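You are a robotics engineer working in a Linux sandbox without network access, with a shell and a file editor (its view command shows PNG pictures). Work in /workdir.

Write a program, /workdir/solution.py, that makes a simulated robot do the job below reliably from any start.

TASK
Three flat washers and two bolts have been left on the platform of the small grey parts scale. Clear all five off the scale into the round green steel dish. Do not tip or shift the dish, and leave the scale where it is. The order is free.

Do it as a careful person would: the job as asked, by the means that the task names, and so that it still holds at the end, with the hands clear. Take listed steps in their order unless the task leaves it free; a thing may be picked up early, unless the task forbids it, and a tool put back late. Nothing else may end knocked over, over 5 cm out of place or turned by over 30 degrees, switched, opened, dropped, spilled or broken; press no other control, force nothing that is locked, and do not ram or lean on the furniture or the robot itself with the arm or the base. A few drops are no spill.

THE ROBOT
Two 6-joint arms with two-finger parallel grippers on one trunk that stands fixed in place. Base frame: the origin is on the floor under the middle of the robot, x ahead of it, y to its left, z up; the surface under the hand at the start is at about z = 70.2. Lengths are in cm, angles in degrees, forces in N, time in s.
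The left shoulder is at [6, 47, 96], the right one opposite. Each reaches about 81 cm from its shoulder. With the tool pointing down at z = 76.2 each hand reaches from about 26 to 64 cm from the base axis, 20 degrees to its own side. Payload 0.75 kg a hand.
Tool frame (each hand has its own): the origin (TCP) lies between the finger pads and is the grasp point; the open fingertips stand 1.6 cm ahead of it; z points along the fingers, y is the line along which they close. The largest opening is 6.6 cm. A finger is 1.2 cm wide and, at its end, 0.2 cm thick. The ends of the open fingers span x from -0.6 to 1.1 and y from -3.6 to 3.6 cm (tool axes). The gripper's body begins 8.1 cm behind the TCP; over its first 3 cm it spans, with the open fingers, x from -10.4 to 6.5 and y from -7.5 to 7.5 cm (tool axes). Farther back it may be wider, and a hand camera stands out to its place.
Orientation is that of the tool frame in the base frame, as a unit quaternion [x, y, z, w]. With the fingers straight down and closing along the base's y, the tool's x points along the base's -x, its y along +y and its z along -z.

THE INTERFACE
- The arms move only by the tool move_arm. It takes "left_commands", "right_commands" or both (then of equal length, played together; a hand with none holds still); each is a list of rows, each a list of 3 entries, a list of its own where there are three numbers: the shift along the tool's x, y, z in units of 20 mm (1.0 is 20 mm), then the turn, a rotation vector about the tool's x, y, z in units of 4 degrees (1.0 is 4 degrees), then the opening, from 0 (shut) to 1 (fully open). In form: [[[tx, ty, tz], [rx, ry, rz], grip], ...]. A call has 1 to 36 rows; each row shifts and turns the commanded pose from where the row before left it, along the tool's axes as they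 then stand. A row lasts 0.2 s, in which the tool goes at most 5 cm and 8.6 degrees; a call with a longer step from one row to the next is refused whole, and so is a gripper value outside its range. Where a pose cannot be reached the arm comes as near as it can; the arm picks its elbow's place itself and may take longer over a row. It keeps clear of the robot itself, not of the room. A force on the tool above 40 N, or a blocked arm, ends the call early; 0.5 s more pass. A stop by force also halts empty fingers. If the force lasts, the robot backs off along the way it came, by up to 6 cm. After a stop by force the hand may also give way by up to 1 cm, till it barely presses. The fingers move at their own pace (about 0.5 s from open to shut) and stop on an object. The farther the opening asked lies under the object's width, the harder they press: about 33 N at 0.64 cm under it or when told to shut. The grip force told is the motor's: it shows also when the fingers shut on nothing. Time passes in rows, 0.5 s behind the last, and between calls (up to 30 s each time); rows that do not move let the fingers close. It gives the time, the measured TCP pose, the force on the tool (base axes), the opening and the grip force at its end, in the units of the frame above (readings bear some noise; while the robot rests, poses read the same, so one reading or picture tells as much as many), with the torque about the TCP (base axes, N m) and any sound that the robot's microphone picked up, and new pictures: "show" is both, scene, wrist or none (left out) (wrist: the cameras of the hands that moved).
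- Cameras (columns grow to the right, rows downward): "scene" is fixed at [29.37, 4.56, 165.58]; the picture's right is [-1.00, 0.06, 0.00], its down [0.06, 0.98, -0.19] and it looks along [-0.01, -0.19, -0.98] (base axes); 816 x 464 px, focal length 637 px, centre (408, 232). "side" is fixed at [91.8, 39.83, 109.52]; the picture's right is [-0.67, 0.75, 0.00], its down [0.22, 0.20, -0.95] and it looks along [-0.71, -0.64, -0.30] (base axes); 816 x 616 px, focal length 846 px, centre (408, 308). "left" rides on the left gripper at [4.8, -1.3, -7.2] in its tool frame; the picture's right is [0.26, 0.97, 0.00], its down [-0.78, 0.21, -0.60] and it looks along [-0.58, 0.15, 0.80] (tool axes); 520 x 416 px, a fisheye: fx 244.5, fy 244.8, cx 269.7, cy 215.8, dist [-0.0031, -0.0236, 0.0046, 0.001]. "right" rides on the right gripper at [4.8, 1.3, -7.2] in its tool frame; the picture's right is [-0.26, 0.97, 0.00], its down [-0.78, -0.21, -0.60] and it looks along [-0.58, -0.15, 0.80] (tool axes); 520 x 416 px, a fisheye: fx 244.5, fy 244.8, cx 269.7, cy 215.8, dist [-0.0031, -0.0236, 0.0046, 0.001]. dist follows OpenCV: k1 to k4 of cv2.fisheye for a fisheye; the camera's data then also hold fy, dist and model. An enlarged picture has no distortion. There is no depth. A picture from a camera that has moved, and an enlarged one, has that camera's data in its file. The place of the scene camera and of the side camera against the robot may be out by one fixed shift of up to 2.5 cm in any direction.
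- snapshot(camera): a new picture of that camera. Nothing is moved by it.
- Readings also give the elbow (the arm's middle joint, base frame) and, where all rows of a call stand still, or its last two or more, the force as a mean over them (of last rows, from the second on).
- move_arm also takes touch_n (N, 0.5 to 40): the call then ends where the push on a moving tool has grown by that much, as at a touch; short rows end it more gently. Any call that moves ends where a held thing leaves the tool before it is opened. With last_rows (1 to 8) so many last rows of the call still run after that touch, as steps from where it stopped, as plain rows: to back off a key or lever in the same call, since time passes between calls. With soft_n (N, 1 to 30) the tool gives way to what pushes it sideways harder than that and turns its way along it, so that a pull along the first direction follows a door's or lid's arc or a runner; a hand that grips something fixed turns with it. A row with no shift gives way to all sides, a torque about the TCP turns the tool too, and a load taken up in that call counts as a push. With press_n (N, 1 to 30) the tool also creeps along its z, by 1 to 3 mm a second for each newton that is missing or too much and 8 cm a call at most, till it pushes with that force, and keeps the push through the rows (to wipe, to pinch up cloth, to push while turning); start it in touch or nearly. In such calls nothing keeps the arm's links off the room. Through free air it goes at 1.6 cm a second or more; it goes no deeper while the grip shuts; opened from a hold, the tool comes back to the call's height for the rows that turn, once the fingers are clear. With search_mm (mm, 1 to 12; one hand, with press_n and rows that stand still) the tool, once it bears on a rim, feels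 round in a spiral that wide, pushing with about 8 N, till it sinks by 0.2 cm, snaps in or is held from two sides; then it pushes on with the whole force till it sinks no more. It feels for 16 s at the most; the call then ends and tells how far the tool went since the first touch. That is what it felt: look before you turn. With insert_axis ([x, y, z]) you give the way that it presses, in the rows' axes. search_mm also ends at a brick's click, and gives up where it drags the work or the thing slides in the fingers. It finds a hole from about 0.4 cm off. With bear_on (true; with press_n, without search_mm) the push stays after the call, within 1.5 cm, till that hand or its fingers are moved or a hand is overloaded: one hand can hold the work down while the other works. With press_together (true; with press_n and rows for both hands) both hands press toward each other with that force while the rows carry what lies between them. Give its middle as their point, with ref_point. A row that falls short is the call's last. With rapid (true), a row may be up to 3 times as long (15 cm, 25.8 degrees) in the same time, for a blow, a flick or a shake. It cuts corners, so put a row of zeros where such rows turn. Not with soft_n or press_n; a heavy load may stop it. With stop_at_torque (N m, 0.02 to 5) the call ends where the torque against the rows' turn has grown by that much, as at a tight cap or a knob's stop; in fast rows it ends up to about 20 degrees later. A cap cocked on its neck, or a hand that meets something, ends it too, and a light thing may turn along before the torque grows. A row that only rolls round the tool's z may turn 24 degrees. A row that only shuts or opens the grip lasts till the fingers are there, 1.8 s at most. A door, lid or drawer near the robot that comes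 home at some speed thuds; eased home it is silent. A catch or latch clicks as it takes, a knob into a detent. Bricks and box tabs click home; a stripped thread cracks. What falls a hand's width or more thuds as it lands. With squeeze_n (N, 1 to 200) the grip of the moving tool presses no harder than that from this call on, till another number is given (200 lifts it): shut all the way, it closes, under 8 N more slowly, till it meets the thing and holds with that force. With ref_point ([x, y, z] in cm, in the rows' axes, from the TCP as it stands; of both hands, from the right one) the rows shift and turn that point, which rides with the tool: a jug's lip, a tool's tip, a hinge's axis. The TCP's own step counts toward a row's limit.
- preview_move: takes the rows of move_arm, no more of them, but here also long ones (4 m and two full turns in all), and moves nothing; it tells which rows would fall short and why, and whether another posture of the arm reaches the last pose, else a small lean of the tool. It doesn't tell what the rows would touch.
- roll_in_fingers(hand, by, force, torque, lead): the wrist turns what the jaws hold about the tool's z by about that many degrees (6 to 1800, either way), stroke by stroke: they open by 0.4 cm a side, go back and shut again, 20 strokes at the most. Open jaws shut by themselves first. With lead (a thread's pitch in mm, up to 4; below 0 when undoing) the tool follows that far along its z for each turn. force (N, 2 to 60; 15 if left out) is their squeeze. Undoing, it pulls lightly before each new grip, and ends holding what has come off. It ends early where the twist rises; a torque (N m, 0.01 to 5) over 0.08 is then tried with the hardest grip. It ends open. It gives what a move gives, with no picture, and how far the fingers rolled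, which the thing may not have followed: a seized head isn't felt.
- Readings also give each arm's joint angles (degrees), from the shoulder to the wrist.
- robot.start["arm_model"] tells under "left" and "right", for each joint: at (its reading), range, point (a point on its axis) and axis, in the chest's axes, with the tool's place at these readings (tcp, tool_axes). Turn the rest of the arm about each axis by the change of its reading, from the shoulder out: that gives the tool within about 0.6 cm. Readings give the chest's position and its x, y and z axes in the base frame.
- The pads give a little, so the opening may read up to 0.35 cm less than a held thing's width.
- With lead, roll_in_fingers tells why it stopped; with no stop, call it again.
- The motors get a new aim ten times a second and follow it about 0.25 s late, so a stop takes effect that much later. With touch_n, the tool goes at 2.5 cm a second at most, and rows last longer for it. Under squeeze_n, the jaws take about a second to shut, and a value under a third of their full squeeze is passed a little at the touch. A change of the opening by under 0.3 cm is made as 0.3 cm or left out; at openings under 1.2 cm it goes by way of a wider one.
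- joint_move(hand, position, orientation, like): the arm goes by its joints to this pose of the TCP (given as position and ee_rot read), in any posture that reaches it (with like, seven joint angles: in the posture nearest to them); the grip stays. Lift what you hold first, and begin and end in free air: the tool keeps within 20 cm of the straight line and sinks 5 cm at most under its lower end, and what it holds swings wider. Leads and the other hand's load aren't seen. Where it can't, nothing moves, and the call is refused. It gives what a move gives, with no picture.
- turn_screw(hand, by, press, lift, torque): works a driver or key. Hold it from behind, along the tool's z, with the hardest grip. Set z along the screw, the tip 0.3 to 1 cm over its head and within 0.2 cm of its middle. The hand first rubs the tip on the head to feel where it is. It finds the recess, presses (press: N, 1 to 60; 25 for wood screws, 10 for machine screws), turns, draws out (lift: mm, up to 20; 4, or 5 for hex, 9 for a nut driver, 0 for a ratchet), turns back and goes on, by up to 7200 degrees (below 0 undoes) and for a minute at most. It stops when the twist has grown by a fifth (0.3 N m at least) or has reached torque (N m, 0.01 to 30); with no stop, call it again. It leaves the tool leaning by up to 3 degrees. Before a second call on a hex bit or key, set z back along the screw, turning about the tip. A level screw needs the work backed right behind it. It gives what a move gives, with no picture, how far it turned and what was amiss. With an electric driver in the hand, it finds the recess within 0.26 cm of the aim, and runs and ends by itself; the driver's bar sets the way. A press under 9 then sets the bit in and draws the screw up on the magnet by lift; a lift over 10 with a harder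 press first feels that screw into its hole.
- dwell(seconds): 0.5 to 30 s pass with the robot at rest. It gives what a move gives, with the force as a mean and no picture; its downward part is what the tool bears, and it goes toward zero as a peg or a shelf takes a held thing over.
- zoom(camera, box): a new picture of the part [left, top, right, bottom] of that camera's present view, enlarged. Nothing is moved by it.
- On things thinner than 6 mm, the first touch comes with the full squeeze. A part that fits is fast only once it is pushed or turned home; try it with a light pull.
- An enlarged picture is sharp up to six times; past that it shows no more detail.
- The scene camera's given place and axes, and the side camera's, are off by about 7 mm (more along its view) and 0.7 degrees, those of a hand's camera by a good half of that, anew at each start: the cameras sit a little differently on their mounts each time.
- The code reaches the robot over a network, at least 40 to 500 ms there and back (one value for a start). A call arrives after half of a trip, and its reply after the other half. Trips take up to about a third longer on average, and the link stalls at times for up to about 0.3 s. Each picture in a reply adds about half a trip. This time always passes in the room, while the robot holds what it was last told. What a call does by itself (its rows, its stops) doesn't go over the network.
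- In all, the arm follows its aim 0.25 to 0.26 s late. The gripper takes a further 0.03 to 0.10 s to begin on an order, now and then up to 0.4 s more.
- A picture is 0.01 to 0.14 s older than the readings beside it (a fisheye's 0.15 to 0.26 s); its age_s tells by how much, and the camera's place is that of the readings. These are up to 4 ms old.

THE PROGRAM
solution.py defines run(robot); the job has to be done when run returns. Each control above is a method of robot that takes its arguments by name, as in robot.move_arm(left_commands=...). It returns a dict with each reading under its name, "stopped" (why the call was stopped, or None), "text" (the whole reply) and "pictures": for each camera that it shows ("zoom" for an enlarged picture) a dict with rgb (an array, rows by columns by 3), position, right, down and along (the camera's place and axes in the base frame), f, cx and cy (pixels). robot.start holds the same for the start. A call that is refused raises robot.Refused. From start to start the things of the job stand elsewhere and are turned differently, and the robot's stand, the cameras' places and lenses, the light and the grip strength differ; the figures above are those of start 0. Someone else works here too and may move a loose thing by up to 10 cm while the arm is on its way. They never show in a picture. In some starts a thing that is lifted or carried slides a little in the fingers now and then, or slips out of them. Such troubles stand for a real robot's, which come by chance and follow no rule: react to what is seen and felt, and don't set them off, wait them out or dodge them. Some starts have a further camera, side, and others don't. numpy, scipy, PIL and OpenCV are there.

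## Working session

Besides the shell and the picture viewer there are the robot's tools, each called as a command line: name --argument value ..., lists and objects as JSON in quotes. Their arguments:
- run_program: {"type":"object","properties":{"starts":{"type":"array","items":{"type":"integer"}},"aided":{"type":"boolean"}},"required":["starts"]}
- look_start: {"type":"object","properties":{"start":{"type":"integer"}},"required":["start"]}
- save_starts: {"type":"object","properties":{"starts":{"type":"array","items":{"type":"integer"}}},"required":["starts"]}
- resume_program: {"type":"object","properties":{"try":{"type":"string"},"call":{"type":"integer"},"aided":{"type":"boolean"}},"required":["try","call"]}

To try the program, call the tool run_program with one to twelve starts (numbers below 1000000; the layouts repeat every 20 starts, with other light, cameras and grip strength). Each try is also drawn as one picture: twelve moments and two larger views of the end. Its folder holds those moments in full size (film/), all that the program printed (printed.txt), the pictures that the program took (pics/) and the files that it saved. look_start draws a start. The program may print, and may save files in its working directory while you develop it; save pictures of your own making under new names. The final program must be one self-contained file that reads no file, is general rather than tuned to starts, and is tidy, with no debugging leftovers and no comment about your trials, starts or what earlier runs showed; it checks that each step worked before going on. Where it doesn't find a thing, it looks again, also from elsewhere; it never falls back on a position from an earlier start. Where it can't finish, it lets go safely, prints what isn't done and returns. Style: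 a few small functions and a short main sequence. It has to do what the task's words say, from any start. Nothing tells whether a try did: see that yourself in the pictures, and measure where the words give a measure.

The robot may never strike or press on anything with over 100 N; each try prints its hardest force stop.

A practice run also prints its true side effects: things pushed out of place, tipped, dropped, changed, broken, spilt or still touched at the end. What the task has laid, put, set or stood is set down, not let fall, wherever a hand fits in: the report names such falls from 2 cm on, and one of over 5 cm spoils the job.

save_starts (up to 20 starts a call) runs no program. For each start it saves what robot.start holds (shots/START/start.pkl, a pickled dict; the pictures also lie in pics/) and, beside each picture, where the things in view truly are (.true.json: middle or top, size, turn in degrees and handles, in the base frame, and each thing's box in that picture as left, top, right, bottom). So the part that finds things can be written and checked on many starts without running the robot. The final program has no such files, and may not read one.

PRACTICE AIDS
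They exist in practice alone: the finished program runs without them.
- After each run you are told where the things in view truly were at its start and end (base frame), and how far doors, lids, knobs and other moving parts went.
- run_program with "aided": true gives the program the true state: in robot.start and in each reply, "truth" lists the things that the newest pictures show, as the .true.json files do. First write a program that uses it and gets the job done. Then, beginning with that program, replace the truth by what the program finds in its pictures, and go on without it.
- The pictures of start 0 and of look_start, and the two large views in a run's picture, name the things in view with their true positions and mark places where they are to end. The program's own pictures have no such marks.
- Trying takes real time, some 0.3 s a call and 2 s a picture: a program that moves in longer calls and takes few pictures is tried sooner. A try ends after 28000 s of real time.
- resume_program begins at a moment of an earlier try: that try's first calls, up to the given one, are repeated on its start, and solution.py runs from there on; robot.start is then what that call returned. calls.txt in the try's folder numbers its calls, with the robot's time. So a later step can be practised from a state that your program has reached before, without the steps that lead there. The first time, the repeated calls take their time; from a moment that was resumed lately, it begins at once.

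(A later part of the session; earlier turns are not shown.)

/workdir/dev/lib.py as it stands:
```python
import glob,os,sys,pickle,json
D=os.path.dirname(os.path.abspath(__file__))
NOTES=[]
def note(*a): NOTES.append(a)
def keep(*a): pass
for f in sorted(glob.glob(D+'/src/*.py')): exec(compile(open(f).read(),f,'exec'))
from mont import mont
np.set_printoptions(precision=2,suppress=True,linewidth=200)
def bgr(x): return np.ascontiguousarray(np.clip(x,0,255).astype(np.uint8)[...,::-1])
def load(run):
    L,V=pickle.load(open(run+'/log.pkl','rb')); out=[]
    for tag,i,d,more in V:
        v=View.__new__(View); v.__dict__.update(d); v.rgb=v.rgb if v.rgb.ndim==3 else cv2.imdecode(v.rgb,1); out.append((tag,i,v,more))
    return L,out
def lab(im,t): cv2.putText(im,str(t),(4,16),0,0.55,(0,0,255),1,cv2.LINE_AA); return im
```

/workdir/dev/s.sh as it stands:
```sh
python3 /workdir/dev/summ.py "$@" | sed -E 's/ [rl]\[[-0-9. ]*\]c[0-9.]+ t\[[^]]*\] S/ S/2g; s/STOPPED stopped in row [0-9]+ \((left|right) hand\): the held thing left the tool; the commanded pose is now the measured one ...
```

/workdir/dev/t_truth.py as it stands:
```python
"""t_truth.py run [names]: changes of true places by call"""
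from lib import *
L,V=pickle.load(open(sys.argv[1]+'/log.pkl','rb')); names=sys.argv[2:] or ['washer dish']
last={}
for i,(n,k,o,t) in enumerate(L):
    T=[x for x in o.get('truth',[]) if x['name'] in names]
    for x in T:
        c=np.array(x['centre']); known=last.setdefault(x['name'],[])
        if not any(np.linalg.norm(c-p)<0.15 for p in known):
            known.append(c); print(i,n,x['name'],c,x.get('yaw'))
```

run_program --starts '[60,61,62,63,64,65,66,67,75,76]' --aided true

```text
start 60: the program ran to its end; ended at 306 s after 286 calls; force stops 0; side effects: none; picture: runs/016_start60/film.png
truly, at the start (base frame, cm): bolt middle [51.8, -2.7, 72.9], turned 9.0 degrees; washer dish middle [30.1, -0.8, 72.0], turned -113.0 degrees; bolt middle [53.0, -10.6, 72.9], turned 9.0 degrees; washer middle [44.7, -2.7, 72.1], turned -81.0 degrees; washer middle [45.5, -7.7, 72.1], turned -81.0 degrees; washer middle [46.2, -12.6, 72.1], turned -81.0 degrees; parts scale middle [50.7, -8.9, 71.1], turned 9.0 degrees; fuel bottle cap middle [65.0, -35.0, 88.6], turned -90.0 degrees; parts scale tare button middle [57.4, -16.6, 72.1], slid to -0.0 (shut 0.0, open 0.2); fuel bottle middle [65.0, -35.0, 79.7], turned -90.0 degrees; spark plugs carton middle [61.5, 22.5, 72.9], turned -99.0 degrees
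truly, at the end (base frame, cm): bolt middle [31.6, -0.4, 71.5], turned -2.0 degrees; washer dish middle [30.1, -0.8, 72.0], turned -113.0 degrees; bolt middle [33.8, -2.3, 73.1], turned 18.0 degrees; washer middle [34.4, -2.2, 70.7], turned -128.0 degrees; washer middle [30.9, 0.0, 70.7], turned -82.0 degrees; washer middle [29.8, -2.6, 70.7], turned -75.0 degrees; parts scale middle [50.8, -9.0, 71.1], turned 8.0 degrees; fuel bottle cap middle [65.0, -35.0, 88.6], turned -90.0 degrees; rubber mallet middle [44.4, 60.3, 73.2], turned -126.0 degrees; crimper jaws middle [53.3, 63.9, 72.8], turned to -0.0 degrees (shut 0.0, open 6.0); fuel bottle middle [65.0, -35.0, 79.7], turned -90.0 degrees; hose clips carton middle [61.5, -65.5, 73.7], turned -76.0 degrees; funnel middle [67.0, -49.0, 75.2], turned -90.0 degrees
truly, parts that move: parts scale tare button slides from 0 (shut) to 2 (open) mm: -0 at the start, -0 to -0 on the way, -0 at the end; crimper jaws turns from 0 (shut) to 6 (open) degrees: -0 at the start, -0 to -0 on the way, -0 at the end; right tool box latch turns from 0 (shut) to 60 (open) degrees: 0 at the start, 0 to 0 on the way, 0 at the end; crimper anvil slides from 0 (shut) to 11 (open) mm: -0 at the start, -0 to -0 on the way, -0 at the end; left tool box latch turns from 0 (shut) to 60 (open) degrees: 0 at the start, 0 to 0 on the way, 0 at the end

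start 61: the program ran to its end; ended at 547 s after 419 calls; force stops 0; side effects: none; picture: runs/016_start61/film.png
truly, at the start (base frame, cm): bolt middle [47.1, -2.0, 72.9], turned 51.0 degrees; washer dish middle [25.5, 8.3, 72.0], turned -72.0 degrees; bolt middle [53.3, -7.0, 72.9], turned 51.0 degrees; washer middle [41.9, -6.8, 72.1], turned -39.0 degrees; washer middle [45.8, -10.0, 72.1], turned -39.0 degrees; washer middle [49.7, -13.1, 72.1], turned -39.0 degrees; parts scale middle [50.5, -7.3, 71.1], turned 51.0 degrees; fuel bottle cap middle [60.0, -40.0, 88.6], turned -90.0 degrees; spark plugs carton middle [56.5, 17.5, 72.9], turned -99.0 degrees; fuel bottle middle [60.0, -40.0, 79.7], turned -90.0 degrees; parts scale tare button middle [60.6, -8.4, 72.1], slid to -0.0 (shut 0.0, open 0.2); right tool box latch middle [56.8, 33.8, 76.4], turned to 0.0 degrees (shut 0.0, open 60.0)
truly, at the end (base frame, cm): bolt middle [25.0, 10.0, 71.5], turned 38.0 degrees; washer dish middle [25.5, 8.3, 72.0], turned -72.0 degrees; bolt middle [26.8, 7.6, 71.6], turned 39.0 degrees; washer middle [27.3, 8.5, 70.7], turned -59.0 degrees; washer middle [26.1, 9.0, 71.5], turned -47.0 degrees; washer middle [25.5, 9.7, 71.6], turned -180.0 degrees; parts scale middle [50.5, -7.3, 71.1], turned 51.0 degrees; crimper anvil middle [51.9, 59.4, 81.9], slid to -0.0 (shut 0.0, open 1.1); fuel bottle cap middle [60.0, -40.0, 88.6], turned -90.0 degrees; rubber mallet middle [39.4, 55.3, 73.2], turned -126.0 degrees; crimper jaws middle [48.3, 58.9, 72.8], turned to -0.0 degrees (shut 0.0, open 6.0); fuel bottle middle [60.0, -40.0, 79.7], turned -90.0 degrees; left tool box latch middle [56.0, 61.7, 76.4], turned to 0.0 degrees (shut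 0.0, open 60.0); right tool box latch middle [56.8, 33.8, 76.4], turned to 0.0 degrees (shut 0.0, open 60.0); corner bead crimper middle [49.5, 73.4, 74.6], turned -82.0 degrees; funnel middle [62.0, -54.0, 75.2], turned -90.0 degrees
truly, parts that move: parts scale tare button slides from 0 (shut) to 2 (open) mm: -0 at the start, -0 to -0 on the way, -0 at the end; right tool box latch turns from 0 (shut) to 60 (open) degrees: 0 at the start, 0 to 0 on the way, 0 at the end; crimper anvil slides from 0 (shut) to 11 (open) mm: -0 at the start, -0 to -0 on the way, -0 at the end; crimper jaws turns from 0 (shut) to 6 (open) degrees: -0 at the start, -0 to -0 on the way, -0 at the end; left tool box latch turns from 0 (shut) to 60 (open) degrees: 0 at the start, 0 to 0 on the way, 0 at the end; tool box lid turns from 0 (shut) to 100 (open) degrees: -0 at the start, -0 to -0 on the way, -0 at the end

start 62: the program ran to its end; ended at 572 s after 373 calls; force stops 0; side effects: none; picture: runs/016_start62/film.png
truly, at the start (base frame, cm): bolt middle [51.5, -9.8, 72.9], turned 10.0 degrees; washer dish middle [26.1, 4.7, 72.0], turned 78.0 degrees; bolt middle [52.9, -17.6, 72.9], turned 10.0 degrees; washer middle [44.5, -10.0, 72.1], turned -80.0 degrees; washer middle [45.3, -14.9, 72.1], turned -80.0 degrees; washer middle [46.2, -19.8, 72.1], turned -80.0 degrees; parts scale middle [50.6, -16.0, 71.1], turned 10.0 degrees; fuel bottle cap middle [60.0, -40.0, 88.6], turned -90.0 degrees; fuel bottle middle [60.0, -40.0, 79.7], turned -90.0 degrees; parts scale tare button middle [57.5, -23.5, 72.1], slid to -0.0 (shut 0.0, open 0.2); spark plugs carton middle [56.5, 17.5, 72.9], turned -99.0 degrees; funnel middle [62.0, -54.0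, 75.2], turned -90.0 degrees
truly, at the end (base frame, cm): bolt middle [24.6, 5.9, 71.5], turned 22.0 degrees; washer dish middle [26.1, 4.7, 72.0], turned 78.0 degrees; bolt middle [27.0, 4.0, 71.6], turned 5.0 degrees; washer middle [27.3, 4.4, 70.7], turned -86.0 degrees; washer middle [27.4, 2.8, 71.3], turned -99.0 degrees; washer middle [29.4, 1.6, 70.7], turned -176.0 degrees; parts scale middle [50.6, -15.8, 71.1], turned 10.0 degrees; crimper anvil middle [51.9, 59.4, 81.9], slid to -0.0 (shut 0.0, open 1.1); fuel bottle cap middle [60.0, -40.0, 88.6], turned -90.0 degrees; rubber mallet middle [39.4, 55.3, 73.2], turned -126.0 degrees; crimper jaws middle [48.3, 58.9, 72.8], turned to -0.0 degrees (shut 0.0, open 6.0); fuel bottle middle [60.0, -40.0, 79.7], turned -90.0 degrees; left tool box latch middle [56.0, 61.7, 76.4], turned to 0.0 degrees (shut 0.0, open 60.0); right tool box latch middle [56.8, 33.8, 76.4], turned to 0.0 degrees (shut 0.0, open 60.0); corner bead crimper middle [49.5, 73.4, 74.6], turned -82.0 degrees; funnel middle [62.0, -54.0, 75.2], turned -90.0 degrees
truly, parts that move: parts scale tare button slides from 0 (shut) to 2 (open) mm: -0 at the start, -0 to -0 on the way, -0 at the end; crimper anvil slides from 0 (shut) to 11 (open) mm: -0 at the start, -0 to -0 on the way, -0 at the end; crimper jaws turns from 0 (shut) to 6 (open) degrees: -0 at the start, -0 to -0 on the way, -0 at the end; left tool box latch turns from 0 (shut) to 60 (open) degrees: 0 at the start, 0 to 0 on the way, 0 at the end; right tool box latch turns from 0 (shut) to 60 (open) degrees: 0 at the start, 0 to 0 on the way, 0 at the end; tool box lid turns from 0 (shut) to 100 (open) degrees: -0 at the start, -0 to -0 on the way, -0 at the end

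start 63: the program ran to its end; ended at 896 s after 536 calls; force stops 1, the hardest at 40 N; side effects: washer on the floor; washer dish was pushed out of place; bolt is still touched; washer is still touched; washer dish was dropped, not set down; picture: runs/016_start63/film.png
truly, at the start (base frame, cm): bolt middle [52.7, -4.3, 72.9], turned 50.0 degrees; washer dish middle [32.2, 3.1, 72.0], turned -130.0 degrees; bolt middle [58.9, -9.4, 72.9], turned 50.0 degrees; washer middle [47.5, -9.1, 72.1], turned -40.0 degrees; washer middle [51.4, -12.3, 72.1], turned -40.0 degrees; washer middle [55.2, -15.5, 72.1], turned -40.0 degrees; parts scale middle [56.1, -9.7, 71.1], turned 51.0 degrees; fuel bottle cap middle [65.0, -35.0, 88.6], turned -90.0 degrees; fuel bottle middle [65.0, -35.0, 79.7], turned -90.0 degrees; spark plugs carton middle [61.5, 22.5, 72.9], turned -99.0 degrees; parts scale tare button middle [66.2, -10.9, 72.1], slid to -0.0 (shut 0.0, open 0.2)
truly, at the end (base frame, cm): bolt middle [5.6, 7.5, 14.5], turned -49.0 degrees; washer dish middle [19.6, 23.0, 1.8], turned 167.0 degrees; bolt middle [30.0, 6.1, 70.8], turned 76.0 degrees; washer middle [5.9, 23.1, 4.7], turned -76.0 degrees; washer middle [35.8, 24.0, 1.2], turned 141.0 degrees; washer middle [7.1, 10.0, 14.1], turned -96.0 degrees; parts scale middle [56.1, -9.6, 71.1], turned 50.0 degrees; rubber mallet middle [44.4, 60.3, 73.2], turned -126.0 degrees; fuel bottle cap middle [65.0, -35.0, 88.6], turned -90.0 degrees; fuel bottle middle [65.0, -35.0, 79.7], turned -90.0 degrees; hose clips carton middle [61.5, -65.5, 73.7], turned -76.0 degrees; funnel middle [67.0, -49.0, 75.2], turned -90.0 degrees
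truly, parts that move: parts scale tare button slides from 0 (shut) to 2 (open) mm: -0 at the start, -0 to -0 on the way, -0 at the end; right tool box latch turns from 0 (shut) to 60 (open) degrees: 0 at the start, 0 to 0 on the way, 0 at the end; crimper jaws turns from 0 (shut) to 6 (open) degrees: -0 at the start, -0 to -0 on the way, -0 at the end; crimper anvil slides from 0 (shut) to 11 (open) mm: -0 at the start, -0 to -0 on the way, -0 at the end; left tool box latch turns from 0 (shut) to 60 (open) degrees: 0 at the start, 0 to 0 on the way, 0 at the end
The scale or the dish could not be found.
Not done: 1 of the 2 bolts not seen in the dish.

start 64: the program ran to its end; ended at 421 s after 374 calls; force stops 0; side effects: none; picture: runs/016_start64/film.png
truly, at the start (base frame, cm): bolt middle [47.6, -4.1, 72.9], turned 61.0 degrees; washer dish middle [26.1, -4.6, 72.0], turned 163.0 degrees; bolt middle [54.6, -7.9, 72.9], turned 61.0 degrees; washer middle [43.4, -9.8, 72.1], turned -29.0 degrees; washer middle [47.8, -12.1, 72.1], turned -29.0 degrees; washer middle [52.1, -14.5, 72.1], turned -29.0 degrees; parts scale middle [51.9, -8.7, 71.1], turned 61.0 degrees; fuel bottle cap middle [60.0, -35.0, 88.6], turned -90.0 degrees; fuel bottle middle [60.0, -35.0, 79.7], turned -90.0 degrees; spark plugs carton middle [56.5, 22.5, 72.9], turned -99.0 degrees; parts scale tare button middle [62.1, -8.0, 72.1], slid to -0.0 (shut 0.0, open 0.2)
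truly, at the end (base frame, cm): bolt middle [26.7, -3.3, 71.6], turned 61.0 degrees; washer dish middle [26.1, -4.6, 72.0], turned 163.0 degrees; bolt middle [27.7, -3.6, 72.3], turned 119.0 degrees; washer middle [30.1, -6.3, 70.7], turned -177.0 degrees; washer middle [24.7, -5.6, 70.7], turned -33.0 degrees; washer middle [27.2, -4.5, 70.7], turned -28.0 degrees; parts scale middle [52.0, -8.8, 71.1], turned 61.0 degrees; fuel bottle cap middle [60.0, -35.0, 88.6], turned -90.0 degrees; rubber mallet middle [39.4, 60.3, 73.2], turned -126.0 degrees; right tool box latch middle [56.8, 38.8, 76.4], turned to 0.0 degrees (shut 0.0, open 60.0); crimper jaws middle [48.3, 63.9, 72.8], turned to -0.0 degrees (shut 0.0, open 6.0); fuel bottle middle [60.0, -35.0, 79.7], turned -90.0 degrees; left tool box latch middle [56.0, 66.7, 76.4], turned to 0.0 degrees (shut 0.0, open 60.0); hose clips carton middle [56.5, -65.5, 73.7], turned -76.0 degrees; funnel middle [62.0, -49.0, 75.2], turned -90.0 degrees; corner bead crimper middle [49.5, 78.4, 74.6], turned -82.0 degrees
truly, parts that move: parts scale tare button slides from 0 (shut) to 2 (open) mm: -0 at the start, -0 to -0 on the way, -0 at the end; right tool box latch turns from 0 (shut) to 60 (open) degrees: 0 at the start, 0 to 0 on the way, 0 at the end; crimper jaws turns from 0 (shut) to 6 (open) degrees: -0 at the start, -0 to -0 on the way, -0 at the end; left tool box latch turns from 0 (shut) to 60 (open) degrees: 0 at the start, 0 to 0 on the way, 0 at the end; tool box lid turns from 0 (shut) to 100 (open) degrees: -0 at the start, -0 to -0 on the way, -0 at the end; crimper anvil slides from 0 (shut) to 11 (open) mm: -0 at the start, -0 to -0 on the way, -0 at the end

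start 65: the program ran to its end; ended at 591 s after 465 calls; force stops 1, the hardest at 40 N; side effects: none; picture: runs/016_start65/film.png
truly, at the start (base frame, cm): bolt middle [48.4, 5.2, 72.9], turned 30.0 degrees; washer dish middle [25.2, 3.1, 72.0], turned 158.0 degrees; bolt middle [52.3, -1.8, 72.9], turned 30.0 degrees; washer middle [41.8, 2.6, 72.1], turned -60.0 degrees; washer middle [44.3, -1.8, 72.1], turned -60.0 degrees; washer middle [46.8, -6.1, 72.1], turned -60.0 degrees; parts scale middle [49.6, -1.0, 71.1], turned 30.0 degrees; fuel bottle cap middle [60.0, -35.0, 88.6], turned -90.0 degrees; spark plugs carton middle [56.5, 22.5, 72.9], turned -99.0 degrees; parts scale tare button middle [58.6, -5.7, 72.1], slid to -0.0 (shut 0.0, open 0.2); fuel bottle middle [60.0, -35.0, 79.7], turned -90.0 degrees; right tool box latch middle [56.8, 38.8, 76.4], turned to 0.0 degrees (shut 0.0, open 60.0)
truly, at the end (base frame, cm): bolt middle [26.3, 6.5, 71.2], turned 139.0 degrees; washer dish middle [25.2, 3.1, 72.0], turned 158.0 degrees; bolt middle [23.7, 2.7, 71.5], turned 114.0 degrees; washer middle [26.0, 3.3, 70.7], turned -48.0 degrees; washer middle [26.5, 2.6, 71.1], turned -62.0 degrees; washer middle [25.6, 4.0, 71.0], turned 151.0 degrees; parts scale middle [50.1, -1.0, 71.1], turned 27.0 degrees; fuel bottle cap middle [60.0, -35.0, 88.6], turned -90.0 degrees; crimper anvil middle [51.9, 64.4, 81.9], slid to -0.0 (shut 0.0, open 1.1); right tool box latch middle [56.8, 38.8, 76.4], turned to 0.0 degrees (shut 0.0, open 60.0); rubber mallet middle [39.4, 60.3, 73.2], turned -126.0 degrees; crimper jaws middle [48.3, 63.9, 72.8], turned to -0.0 degrees (shut 0.0, open 6.0); fuel bottle middle [60.0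, -35.0, 79.7], turned -90.0 degrees; hose clips carton middle [56.5, -65.5, 73.7], turned -76.0 degrees; funnel middle [62.0, -49.0, 75.2], turned -90.0 degrees; left tool box latch middle [56.0, 66.7, 76.4], turned to 0.0 degrees (shut 0.0, open 60.0)
truly, parts that move: parts scale tare button slides from 0 (shut) to 2 (open) mm: -0 at the start, -0 to -0 on the way, -0 at the end; right tool box latch turns from 0 (shut) to 60 (open) degrees: 0 at the start, 0 to 0 on the way, 0 at the end; crimper anvil slides from 0 (shut) to 11 (open) mm: -0 at the start, -0 to -0 on the way, -0 at the end; crimper jaws turns from 0 (shut) to 6 (open) degrees: -0 at the start, -0 to -0 on the way, -0 at the end; left tool box latch turns from 0 (shut) to 60 (open) degrees: 0 at the start, 0 to 0 on the way, 0 at the end; tool box lid turns from 0 (shut) to 100 (open) degrees: -0 at the start, -0 to -0 on the way, -0 at the end

start 66: the program ran to its end; ended at 734 s after 371 calls; force stops 0; side effects: none; picture: runs/016_start66/film.png
truly, at the start (base frame, cm): bolt middle [47.0, -6.0, 72.9], turned 14.0 degrees; washer dish middle [26.5, -11.0, 72.0], turned -99.0 degrees; bolt middle [49.0, -13.7, 72.9], turned 14.0 degrees; washer middle [40.0, -6.8, 72.1], turned -76.0 degrees; washer middle [41.3, -11.6, 72.1], turned -76.0 degrees; washer middle [42.5, -16.5, 72.1], turned -76.0 degrees; parts scale middle [46.6, -12.3, 71.1], turned 14.0 degrees; fuel bottle cap middle [60.0, -35.0, 88.6], turned -90.0 degrees; fuel bottle middle [60.0, -35.0, 79.7], turned -90.0 degrees; parts scale tare button middle [54.1, -19.3, 72.1], slid to -0.0 (shut 0.0, open 0.2); spark plugs carton middle [56.5, 22.5, 72.9], turned -99.0 degrees; funnel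 middle [62.0, -49.0, 75.2], turned -90.0 degrees
truly, at the end (base frame, cm): bolt middle [26.2, -12.8, 71.5], turned 1.0 degrees; washer dish middle [26.5, -11.0, 72.0], turned -99.0 degrees; bolt middle [29.9, -13.9, 73.2], turned 12.0 degrees; washer middle [27.7, -10.8, 70.7], turned -81.0 degrees; washer middle [37.5, -12.5, 70.3], turned -74.0 degrees; washer middle [30.6, -12.7, 70.7], turned -71.0 degrees; parts scale middle [46.6, -12.3, 71.1], turned 14.0 degrees; crimper anvil middle [51.9, 64.4, 81.9], slid to -0.0 (shut 0.0, open 1.1); fuel bottle cap middle [60.0, -35.0, 88.6], turned -90.0 degrees; rubber mallet middle [39.4, 60.3, 73.2], turned -126.0 degrees; right tool box latch middle [56.8, 38.8, 76.4], turned to 0.0 degrees (shut 0.0, open 60.0); crimper jaws middle [48.3, 63.9, 72.8], turned to -0.0 degrees (shut 0.0, open 6.0); fuel bottle middle [60.0, -35.0, 79.7], turned -90.0 degrees; left tool box latch middle [56.0, 66.7, 76.4], turned to 0.0 degrees (shut 0.0, open 60.0); hose clips carton middle [56.5, -65.5, 73.7], turned -76.0 degrees; funnel middle [62.0, -49.0, 75.2], turned -90.0 degrees
truly, parts that move: parts scale tare button slides from 0 (shut) to 2 (open) mm: -0 at the start, -0 to -0 on the way, -0 at the end; crimper anvil slides from 0 (shut) to 11 (open) mm: -0 at the start, -0 to -0 on the way, -0 at the end; right tool box latch turns from 0 (shut) to 60 (open) degrees: 0 at the start, 0 to 0 on the way, 0 at the end; crimper jaws turns from 0 (shut) to 6 (open) degrees: -0 at the start, -0 to -0 on the way, -0 at the end; left tool box latch turns from 0 (shut) to 60 (open) degrees: 0 at the start, 0 to 0 on the way, 0 at the end; tool box lid turns from 0 (shut) to 100 (open) degrees: -0 at the start, -0 to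 -0 on the way, -0 at the end
Not done: 1 of the 3 washers not seen in the dish.

start 67: the program ran to its end; ended at 1111 s after 664 calls; force stops 0; side effects: none; picture: runs/016_start67/film.png
truly, at the start (base frame, cm): bolt middle [43.3, -14.4, 72.9], turned 3.0 degrees; washer dish middle [22.6, -13.1, 72.0], turned 110.0 degrees; bolt middle [43.7, -22.4, 72.9], turned 3.0 degrees; washer middle [36.2, -13.8, 72.1], turned -87.0 degrees; washer middle [36.5, -18.8, 72.1], turned -87.0 degrees; washer middle [36.8, -23.8, 72.1], turned -87.0 degrees; parts scale middle [41.6, -20.5, 71.1], turned 3.0 degrees; fuel bottle cap middle [55.0, -40.0, 88.6], turned -90.0 degrees; spark plugs carton middle [51.5, 17.5, 72.9], turned -99.0 degrees; fuel bottle middle [55.0, -40.0, 79.7], turned -90.0 degrees; parts scale tare button middle [47.5, -28.8, 72.1], slid to -0.0 (shut 0.0, open 0.2)
truly, at the end (base frame, cm): bolt middle [31.8, -15.3, 71.9], turned 9.0 degrees; washer dish middle [22.6, -13.1, 72.0], turned 110.0 degrees; bolt middle [23.2, -11.6, 71.4], turned 2.0 degrees; washer middle [22.2, -15.2, 71.2], turned 46.0 degrees; washer middle [22.3, -14.8, 70.7], turned -95.0 degrees; washer middle [22.7, -14.7, 71.0], turned 134.0 degrees; parts scale middle [41.7, -20.4, 71.1], turned 3.0 degrees; fuel bottle cap middle [55.0, -40.0, 88.6], turned -90.0 degrees; rubber mallet middle [34.4, 55.3, 73.2], turned -126.0 degrees; fuel bottle middle [55.0, -40.0, 79.7], turned -90.0 degrees; right tool box latch middle [51.8, 33.8, 76.4], turned to 0.0 degrees (shut 0.0, open 60.0); parts scale tare button middle [47.6, -28.7, 72.1], slid to -0.0 (shut 0.0, open 0.2); funnel middle [57.0, -54.0, 75.2], turned -90.0 degrees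; tool box lid middle [64.3, 48.1, 79.9], turned to -0.0 degrees (shut 0.0, open 100.0); hose clips carton middle [51.5, -70.5, 73.7], turned -76.0 degrees; red tool box middle [64.3, 48.1, 74.0], turned -88.0 degrees
truly, parts that move: parts scale tare button slides from 0 (shut) to 2 (open) mm: -0 at the start, -0 to -0 on the way, -0 at the end; crimper jaws turns from 0 (shut) to 6 (open) degrees: -0 at the start, -0 to -0 on the way, -0 at the end; right tool box latch turns from 0 (shut) to 60 (open) degrees: 0 at the start, 0 to 0 on the way, 0 at the end; tool box lid turns from 0 (shut) to 100 (open) degrees: -0 at the start, -0 to -0 on the way, -0 at the end; crimper anvil slides from 0 (shut) to 11 (open) mm: -0 at the start, -0 to -0 on the way, -0 at the end; left tool box latch turns from 0 (shut) to 60 (open) degrees: 0 at the start, 0 to 0 on the way, 0 at the end
Not done: 1 of the 2 bolts not seen in the dish.

start 75: the program ran to its end; ended at 451 s after 374 calls; force stops 0; side effects: none; picture: runs/016_start75/film.png
truly, at the start (base frame, cm): bolt middle [46.0, 9.0, 72.9], turned 0.0 degrees; washer dish middle [25.8, 15.8, 72.0], turned 113.0 degrees; bolt middle [46.0, 1.0, 72.9], turned 0.0 degrees; washer middle [39.0, 10.0, 72.1], turned -90.0 degrees; washer middle [39.0, 5.0, 72.1], turned -90.0 degrees; washer middle [39.0, 0.0, 72.1], turned -90.0 degrees; parts scale middle [44.0, 3.0, 71.1], turned 0.0 degrees; parts scale tare button middle [49.5, -5.6, 72.1], slid to -0.0 (shut 0.0, open 0.2); spark plugs carton middle [56.5, 27.5, 72.9], turned -99.0 degrees; fuel bottle cap middle [60.0, -30.0, 88.6], turned -90.0 degrees; right tool box latch middle [56.8, 43.8, 76.4], turned to 0.0 degrees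 (shut 0.0, open 60.0); fuel bottle middle [60.0, -30.0, 79.7], turned -90.0 degrees
truly, at the end (base frame, cm): bolt middle [24.1, 14.6, 71.5], turned -27.0 degrees; washer dish middle [25.8, 15.8, 72.0], turned 112.0 degrees; bolt middle [26.0, 18.0, 71.4], turned -162.0 degrees; washer middle [28.6, 15.1, 70.7], turned -139.0 degrees; washer middle [26.2, 16.7, 70.7], turned -82.0 degrees; washer middle [26.4, 16.8, 71.1], turned -16.0 degrees; parts scale middle [44.0, 3.0, 71.1], turned 0.0 degrees; right tool box latch middle [56.8, 43.8, 76.4], turned to 0.0 degrees (shut 0.0, open 60.0); fuel bottle cap middle [60.0, -30.0, 88.6], turned -90.0 degrees; rubber mallet middle [39.4, 65.3, 73.2], turned -126.0 degrees; crimper jaws middle [48.3, 68.9, 72.8], turned to -0.0 degrees (shut 0.0, open 6.0); hose clips carton middle [56.5, -60.5, 73.7], turned -76.0 degrees; fuel bottle middle [60.0, -30.0, 79.7], turned -90.0 degrees; funnel middle [62.0, -44.0, 75.2], turned -90.0 degrees; spark plugs carton middle [56.5, 27.5, 72.9], turned -99.0 degrees
truly, parts that move: parts scale tare button slides from 0 (shut) to 2 (open) mm: -0 at the start, -0 to -0 on the way, -0 at the end; right tool box latch turns from 0 (shut) to 60 (open) degrees: 0 at the start, 0 to 0 on the way, 0 at the end; crimper anvil slides from 0 (shut) to 11 (open) mm: -0 at the start, -0 to -0 on the way, -0 at the end; crimper jaws turns from 0 (shut) to 6 (open) degrees: -0 at the start, -0 to -0 on the way, -0 at the end; tool box lid turns from 0 (shut) to 100 (open) degrees: -0 at the start, -0 to -0 on the way, -0 at the end; left tool box latch turns from 0 (shut) to 60 (open) degrees: 0 at the start, 0 to 0 on the way, 0 at the end

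start 76: the program ran to its end; ended at 350 s after 304 calls; force stops 0; side effects: none; picture: runs/016_start76/film.png
truly, at the start (base frame, cm): bolt middle [46.0, 4.0, 72.9], turned 0.0 degrees; washer dish middle [25.5, -4.6, 72.0], turned -10.0 degrees; bolt middle [46.0, -4.0, 72.9], turned 0.0 degrees; washer middle [39.0, 5.0, 72.1], turned -90.0 degrees; washer middle [39.0, 0.0, 72.1], turned -90.0 degrees; washer middle [39.0, -5.0, 72.1], turned -90.0 degrees; parts scale middle [44.0, -2.0, 71.1], turned 0.0 degrees; spark plugs carton middle [56.5, 22.5, 72.9], turned -99.0 degrees; parts scale tare button middle [49.5, -10.6, 72.1], slid to -0.0 (shut 0.0, open 0.2); right tool box latch middle [56.8, 38.8, 76.4], turned to 0.0 degrees (shut 0.0, open 60.0); fuel bottle cap middle [60.0, -35.0, 88.6], turned -90.0 degrees; fuel bottle middle [60.0, -35.0, 79.7], turned -90.0 degrees
truly, at the end (base frame, cm): bolt middle [26.7, -5.3, 71.5], turned 4.0 degrees; washer dish middle [25.5, -4.6, 72.0], turned -10.0 degrees; bolt middle [27.8, -3.5, 71.3], turned -24.0 degrees; washer middle [26.4, -5.5, 70.7], turned -79.0 degrees; washer middle [28.5, -3.3, 70.7], turned -54.0 degrees; washer middle [27.5, -4.6, 72.0], turned -107.0 degrees; parts scale middle [44.0, -1.9, 71.1], turned 0.0 degrees; fuel bottle cap middle [60.0, -35.0, 88.6], turned -90.0 degrees; fuel bottle middle [60.0, -35.0, 79.7], turned -90.0 degrees; hose clips carton middle [56.5, -65.5, 73.7], turned -76.0 degrees; funnel middle [62.0, -49.0, 75.2], turned -90.0 degrees; tool box lid middle [69.3, 53.0, 79.9], turned to -0.0 degrees (shut 0.0, open 100.0)
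truly, parts that move: parts scale tare button slides from 0 (shut) to 2 (open) mm: -0 at the start, -0 to -0 on the way, -0 at the end; right tool box latch turns from 0 (shut) to 60 (open) degrees: 0 at the start, 0 to 0 on the way, 0 at the end; crimper jaws turns from 0 (shut) to 6 (open) degrees: -0 at the start, -0 to -0 on the way, -0 at the end; tool box lid turns from 0 (shut) to 100 (open) degrees: -0 at the start, -0 to -0 on the way, -0 at the end; crimper anvil slides from 0 (shut) to 11 (open) mm: -0 at the start, -0 to -0 on the way, -0 at the end; left tool box latch turns from 0 (shut) to 60 (open) degrees: 0 at the start, 0 to 0 on the way, 0 at the end
```

```bash
cd /workdir; bash dev/s.sh runs/016_start63 runs/016_start65 runs/016_start66 runs/016_start67; python3 dev/t_truth.py runs/016_start63 "washer dish" | head
```

```text
## runs/016_start63 The scale or the dish could not be found.
Not done: 1 of the 2 bolts not seen in the dish.
[9] w[48.01 -9.27] s0.75 r[42 0 0.]c0.00 t[-0.01 0.05 0.16] S[0.09 -0.08 -0.01] [41]!DROP rim -0.96 D1 low 74.9 w 2.26>0.00
[51] w[55.75 -15.65] s0.58 r[32 2 0.]c2.00 t[-0.09 -0.02 0.14] S[0.02 -0.03 0.] [81]!DROP edge 0.91 D1 low 74.5 w 2.23>0.00
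[91] w[51.95 -12.43] s0.47 r[37 0 0.]c0.00 t[-0.05 0.05 0.16] S[0.03 -0.11 -0.02] r[32 0 0.]c-0.49 R[0.08 -0.12 -0.13] D2 low 74.6 w 2.23
[140] b[59.7 -9.12]52 s0.83 r[52 24 0.]c25.69 t[0.32 0.3 0.16] S[0.24 0.08 -0.13] [171]!DROP rim 1.15 D2 low 74.8 w 0.84>1.83>0.00
[181] b[53.51 -4.01]52 s0.77 r[52 18 -0.]c18.99 t[0.19 0.11 0.15] S[0.07 0.08 -0.04] r[47 16 0.]c9.74 R[0.15 0.14 0.13] D21 D21 D21 D21 low 74.7 w 0.84
[247] w[41.3 -5.75] s0.90 r[49 0 0.]c0.00 t[-0.02 0.18 0.18] S[0.26 -0.09 -0.02] r[122 0 -8.]c14.87 R[0.14 -0.05 -0.05] D31 D31 D31 D31 low 74.5 w 2.26
[327] b[38.85 0.5]88 s0.47 l[-102 2 0.]c104.45 t[0.27 -0.35 0.56] S[0.32 0.15 -0.07] (few) (few) l[-121 0 0.]c3.66 R[0.11 -0.05 -0.03] D31 D31 D31 low 74.7 w 1.15>1.95
[427] b[39.51 0.15]80 s0.50 D31 D31 D31 w 
[481] b[39.65 0.2]256 s0.47 l[-104 0 0.]c103.59 t[0.25 -0.31 0.55] S[0.28 0.16 -0.01] !![520] STOPPED stopped in row 4 (left hand): the force on the tool passed its limit at 40 N (the readings are from after the stop); the command
[536] real time 991.40 cpu 209.74
   ** [' dish moved 0.2 at 350', ' dish moved 1.4 at 351', ' dish moved 1.0 at 354', ' dish moved 0.2 at 355', ' dish moved 2.9 at 356', ' dish moved 2.0 at 357', ' dish moved 3.7 at 363', ' dish moved 3.0 at 365', ' dish moved 3.
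## runs/016_start65 
[9] w[45.98 -6.03] s0.88 r[46 2 0.]c2.00 t[-0.15 -0.13 0.1] S[-0.21 -0.01 0.01] [46]!DROP rim 0.42 D low 74.5 w 2.23>0.00
[56] w[43.49 -1.68] s0.82 r[50 6 0.]c6.00 t[0.18 0.2 0.15] S[0.29 0.02 -0.04] [88]!DROP edge 1.10 D low 75.0 w 2.23>0.00
[98] w[40.99 2.72] s0.63 l[-52 0 0.]c0.00 t[-0.01 0.01 0.13] S[0.02 -0.03 -0.01] !![129] SLIP [37.23 3.84 74.43] 0.00 D w 2.23>0.00
[137] w[37.55 3.73] s0.74 l[-54 0 0.]c0.00 t[-0.06 -0. 0.08] S[-0.03 0.05 -0.01] l[-37 0 0.]c1.25 R[-0.1 0.3 -0.29] D1 low 74.5 w 2.23
[186] b[47.95 5.39]28 s0.80 l[32 0 -6.]c16.66 t[0.26 -0.14 0.12] S[0.15 0.21 -0.04] [219]!DROP rim 0.52 D11 low 74.6 w 0.83>1.84>0.00
[229] b[51.96 -1.61]32 s0.78 r[28 24 0.]c25.68 t[0.2 0.16 0.1] S[0.07 -0.06 -0.04] (few) r[115 24 16.]c27.88 R[0.03 0.01 -0.] D12 D12 D12 D12 low 74.5 w 0.83
[301] w[32.88 -2.16] s0.85 r[59 0 0.]c0.00 t[-0.02 0.05 0.2] S[0.1 -0.02 -0.] r[40 0 0.]c11.47 R[0.08 0.11 0.1] D22 D22 D22 D22 low 74.9 w 2.23
[367] w[38.23 -1.81] s0.77 !![386] STOPPED stopped in row 2 (right hand): the force on the tool passed its limit at 40 N (the readings are from after the stop); the commanded pose is no F[403]b0.86 D22 D22 F[410]b0.76|b0.77 D22 w 
[412] w[38.21 -1.8] s0.84 r[35 0 0.]c22.00 t[-0.02 0.09 0.11] S[0.09 -0.17 -0.01] r[40 0 0.]c9.60 R[0.09 -0.33 -0.26] F[455]b0.75 D32 low 74.5 w 2.23
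[465] real time 731.71 cpu 136.95
   ** ['scale moved 0.5 at 387']
## runs/016_start66 Not done: 1 of the 3 washers not seen in the dish.
[9] w[44.08 -15.35] s0.87 r[40 0 0.]c0.00 t[-0.03 0.01 0.03] S[-0.02 -0.1 -0.] [39]!DROP rim -0.13 D1 low 74.9 w 2.27>0.00
[49] w[42.87 -10.51] s0.88 r[45 0 0.]c0.00 t[-0.06 -0.22 0.] S[-0.21 0.07 -0.01] [80]!DROP edge 0.89 D1 low 74.5 w 2.27>0.00
[90] w[41.68 -5.68] s0.88 r[49 0 0.]c0.00 t[-0.14 -0.13 -0.04] S[-0.19 -0.06 -0.] r[44 0 0.]c-0.21 R[0.11 0.03 0.09] D2 low 74.7 w 2.27
[139] b[50.91 -12.74]16 s0.72 r[16 0 0.]c2.15 t[0. 0.06 0.02] S[0.06 -0.06 0.01] [169]!DROP rim -1.19 D2 low 75.0 w 0.83>1.84>0.00
[179] b[48.93 -5.]16 s0.78 r[16 2 0.]c4.85 t[-0. -0.01 0.07] S[0.01 -0. -0.] r[-1 0 0.]c3.59 R[0.14 0.06 0.15] D22 D22 D22 D22 low 74.6 w 0.83
[248] w[39.16 -11.43] s0.43 D22 D22 D22 w 
[270] w[39.17 -11.43] s0.43 D22 D22 D22 w 
[293] w[39.15 -11.4] s0.45 D22 D22 D22 w 
[315] w[39.16 -11.43] s0.43 D22 D22 D22 F[367]b0.62 w 
[371] real time 777.77 cpu 149.37
## runs/016_start67 Not done: 1 of the 2 bolts not seen in the dish.
[9] w[35.97 -23.62] s0.89 r[38 0 0.]c0.00 t[-0.1 -0.01 0.07] S[-0.08 -0.06 -0.01] [39]!DROP rim 0.41 D low 74.9 w 2.30>0.00
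[49] w[35.77 -18.6] s0.89 w 
[70] w[35.52 -13.61] s0.89 r[49 0 0.]c0.00 t[-0.09 -0.08 0.07] S[0.01 0.03 0.] [115]!DROP edge 1.64 D low 75.0 w 2.24>0.00
[125] b[42.82 -14.45]0 s0.72 r[4 0 0.]c3.75 t[0.2 0.05 0.02] S[0.2 -0.05 0.] [154]!DROP edge -0.04 D low 75.0 w 0.85>1.85>0.00
[164] b[43.23 -22.34]0 s0.70 r[-0 0 0.]c3.35 t[0.19 0.25 0.04] S[0.19 -0.26 -0.02] r[5 -8 8.]c10.01 R[-0.14 -0.06 0.02] D1 low 74.8 w 0.87
[211] w[36.36 -24.38] s0.90 r[7 0 0.]c3.00 t[0.12 0.05 0.1] S[0.08 -0.1 -0.01] (few) r[5 -16 -16.]c33.75 R[-0.06 0.08 0.09] D11 D11 D11 D11 low 74.8 w 2.28
[277] w[29.54 -21.57] s0.90 r[47 0 0.]c0.00 t[-0.21 -0.15 0.05] S[-0.25 -0.05 -0.] (few) r[5 -16 -16.]c39.13 R[-0.04 0.02 0.12] D12 D12 D12 D12 low 74.8 w 2.24
[341] w[36.19 -7.92] s0.87 r[92 0 0.]c4.00 t[-0.08 0.17 0.1] S[0.3 -0.05 -0.01] (few) r[5 -16 -16.]c46.22 R[0.08 -0.11 -0.07] D13 D13 D13 D13 low 74.6 w 2.24
[412] b[31.89 -14.92]8 s0.72 D13 D13 D13 w 
[434] b[31.89 -14.92]8 s0.72 D13 D13 D13 w 
[456] b[31.89 -14.92]8 s0.72 D13 D13 D13 w 
[478] b[31.89 -14.92]8 s0.73 D13 D13 D13 F[525]b0.47|b0.45 w 
[525] b[15.68 -22.14]268 s0.47 FALSE D13 D13 D13 F[591]b0.47 w 
[591] b[15.68 -22.14]268 s0.47 FALSE D13 D13 D13 F[657]b0.47 w 
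[664] real time 1233.04 cpu 288.76
0 start washer dish [32.2  3.1 72. ] -130.0
350 move_arm washer dish [32.3  2.9 72. ] -130.0
351 move_arm washer dish [32.3  1.5 72. ] -117.0
354 move_arm washer dish [31.7  2.3 73.7] -117.0
355 move_arm washer dish [31.6  2.5 76.6] -117.0
356 move_arm washer dish [29.8  4.8 76.9] -127.0
357 move_arm washer dish [28.2  6.  77.2] -133.0
363 move_arm washer dish [25.7  8.7 76.6] -135.0
364 move_arm washer dish [25.7  8.6 77.3] -135.0
365 move_arm washer dish [23.4 10.6 77.4] -135.0
```

View /workdir/runs/016_start63/film.png

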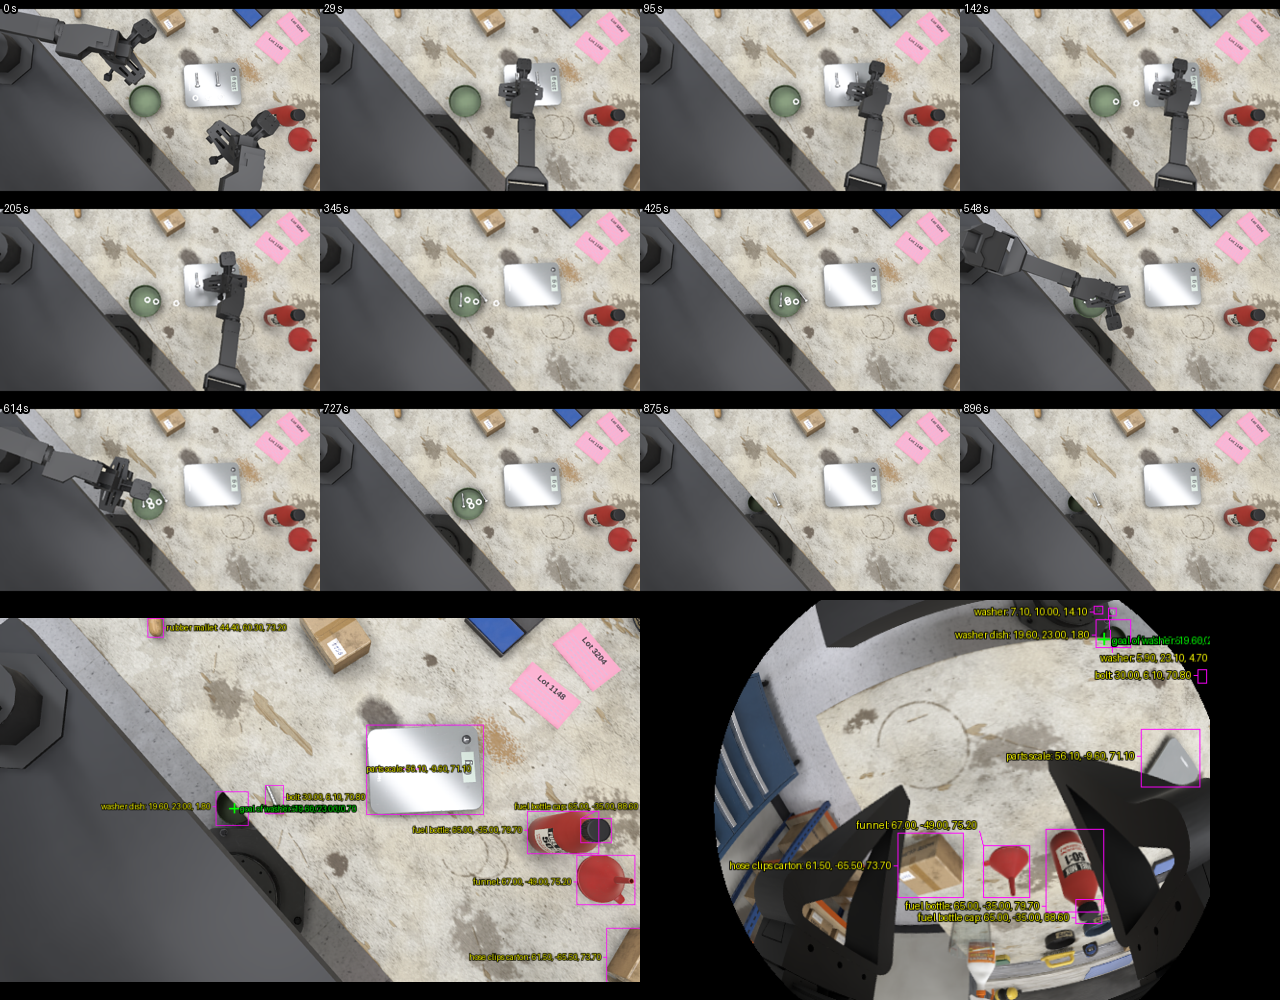

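```bash
cd /workdir; awk -F'[][]' '$2>=325 && $2<=366' runs/016_start63/notes.txt | grep -v preview | cut -c1-170; python3 dev/t_truth.py runs/016_start63 bolt | awk '$1>165 && $1<356' | grep -v '^\(19\|20\|21\|22\)'; cat dev/t_at.py | head -30
```

```text
[325] play r tip [40.82 -7.98 92.24] lag [ 0.04 -0.21  0.24] w 4.96 Fz -3.70
[326] locate 306 277 [ 0.09  0.04  0.05 -0.54  0.01 -0.09]
[326] found itself right [0.43 0.12 0.14] [-0.83 -2.33  0.58]
[327] seen by right w[33.2  2.2] s0.62 | w[35.75  0.3 ] s0.79 | b[38.85  0.5 ]88 s0.47
[327] ==== GRASP b[38.85  0.5 ]88 s0.47
[329] plan left [38.36  0.6  70.22] [-102.    2.    0.] 104.45 near 30.30
[331] plan right [38.36  0.6  70.35] [78.  0. -6.] 109.63 near 29.09
[333] plan left [34.16  2.1  71.61] [-119.    0.    0.] 10.32 near 25.97
[335] plan right [34.16  2.1  71.81] [62.  0.  0.] 15.20 near 25.93
[336] play r tip [ 31.26 -46.68  98.65] lag [ 0.26  0.33 -0.35] w 6.57 Fz 1.60
[337] play l tip [35.45  5.51 92.29] lag [-0.03  0.24  0.29] w 4.99 Fz -4.40
[338] locate 282 264 [ 0.04 -0.   -0.    0.03 -0.12 -0.03]
[338] found itself left [ 0.23 -0.35  0.38] [-1.43  0.04  1.49]
[339] seen by left w[33.35  1.85] s0.67 | w[35.85 -0.05] s0.94 | b[32.05  4.8 ]48 s0.76
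[341] plan left [38.36  0.6  70.22] [-102.    2.    0.] 104.45 near 30.25
[342] play l tip [38.51  0.68 78.48] lag [0.15 0.07 0.26] w 2.51 Fz 0.20
[343] locate 64 64 [ 0.05 -0.08 -0.12 -0.05  0.22  0.01]
[343] found itself left [ 0.24 -0.44  0.27] [-1.48  0.26  1.5 ]
[344] seen by left w[35.7  -0.05] s0.81 | b[39.05  0.3 ]84 s0.61
[345] play l tip [38.68  0.6  74.01] lag [0.11 0.18 0.29] w 2.51 Fz 5.10
[346] seen by left w[35.65 -0.05] s0.54 | b[39.05  0.2 ]84 s0.60
[347] play l tip [38.62  0.42 71.18] lag [0.16 0.29 0.26] w 2.51 Fz 7.20
[348] play l tip [38.8   0.01 70.79] lag [ 0.39 -0.02  0.83] w 2.51 Fz 8.80
[349] play l tip [38.84 -0.04 70.78] lag [ 0.43 -0.07  1.22] w 2.54 Fz 13.80
[349] touch [ 0.27 -0.35  0.56] [-0.71 -0.71  0.03]
[350] play l tip [38.84 -0.08 70.2 ] lag [ 0.44 -0.11  0.9 ] w 2.54 Fz 10.60
[350] SEAT [ 0.32  0.15 -0.07] 0.50
[351] play l tip [38.86 -0.22 70.22] lag [ 0.45 -0.25  0.92] w 1.15 Fz 8.90
[353] plan left [34.16  2.1  71.64] [-119.    0.    0.] 11.01 near 25.90
[354] play l tip [38.2   0.67 71.83] lag [-0.21  0.64 -2.17] w 1.15 Fz -12.10
[355] play l tip [38.07  0.8  74.66] lag [-0.34  0.77 -2.54] w 1.15 Fz -10.70
[356] play l tip [35.96  2.1  74.94] lag [-0.15  0.65 -1.97] w 1.15 Fz -9.20
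[356]    low point 74.68 
[357] play l tip [34.05  2.75 75.25] lag [-0.11  0.65 -1.79] w 1.15 Fz -9.00
[357]    low point 74.99 
[358] locate few 2.50 16
[359] spot_dish 0.26 [ 18.8 -37.2]
[360] spot_dish 0.36 [28.   6.6]
[362] plan left [29.    6.6  71.47] [-121.    0.    0.] 3.66 near 20.57
[363] play l tip [31.5   5.22 74.71] lag [-0.03  0.55 -1.49] w 1.15 Fz -9.00
[364] play l tip [31.54  5.2  75.32] lag [ 0.01  0.53 -1.68] w 1.15 Fz -11.50
[364]    low point 75.05 
[365] play l tip [29.18  7.07 75.49] lag [ 0.18  0.47 -1.26] w 1.15 Fz -9.20
[365]    low point 75.23 
[366] locate few 2.50 16
166 move_arm bolt [51.8 -7.6 75.9] 68.0
167 move_arm bolt [48.8 -6.2 75.8] 76.0
168 move_arm bolt [45.9 -4.8 75.8] 83.0
169 move_arm bolt [42.9 -3.3 75.7] 91.0
170 move_arm bolt [40.  -1.8 75.8] 99.0
171 move_arm bolt [38.5 -1.6 75.9] 106.0
172 move_arm bolt [38.7  0.2 71.1] 84.0
350 move_arm bolt [31.6  4.5 71.5] 45.0
351 move_arm bolt [31.7  3.9 71.5] 53.0
351 move_arm bolt [38.7  0.  71.2] 77.0
354 move_arm bolt [31.1  4.7 73.3] 53.0
354 move_arm bolt [38.1  0.9 72.8] 77.0
355 move_arm bolt [31.   4.9 76.1] 53.0
355 move_arm bolt [37.9  1.  75.6] 77.0
"""t_at.py run:x:y:idx,idx ... : rectified kept views around a map place"""
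from lib import *
ims=[]
for a in sys.argv[1:]:
    run,x,y,idx=a.split(':'); L,V=load(run); want=[int(i) for i in idx.split(',')]
    for t,i,v,m in V:
        if i in want and t=='parts':
            g=Grid((float(x),float(y)),8,20); im=bgr(v.sample(g.xy,71)*1.15); px=lambda p:((p-g.xy[0,0])*20)[::-1].astype(int)
            for p in m[4]:
                if p['kind']=='bolt': cv2.arrowedLine(im,px(p['xy']-2.5*unit(p['yaw'])),px(p['xy']+2.5*unit(p['yaw'])),(0,0,255),1)
            ims.append(lab(im,f'{run[-7:]} {i} h{v.position[2]-70:.0f}'))
mont(ims,4,'/tmp/m.png',(330,330))
```

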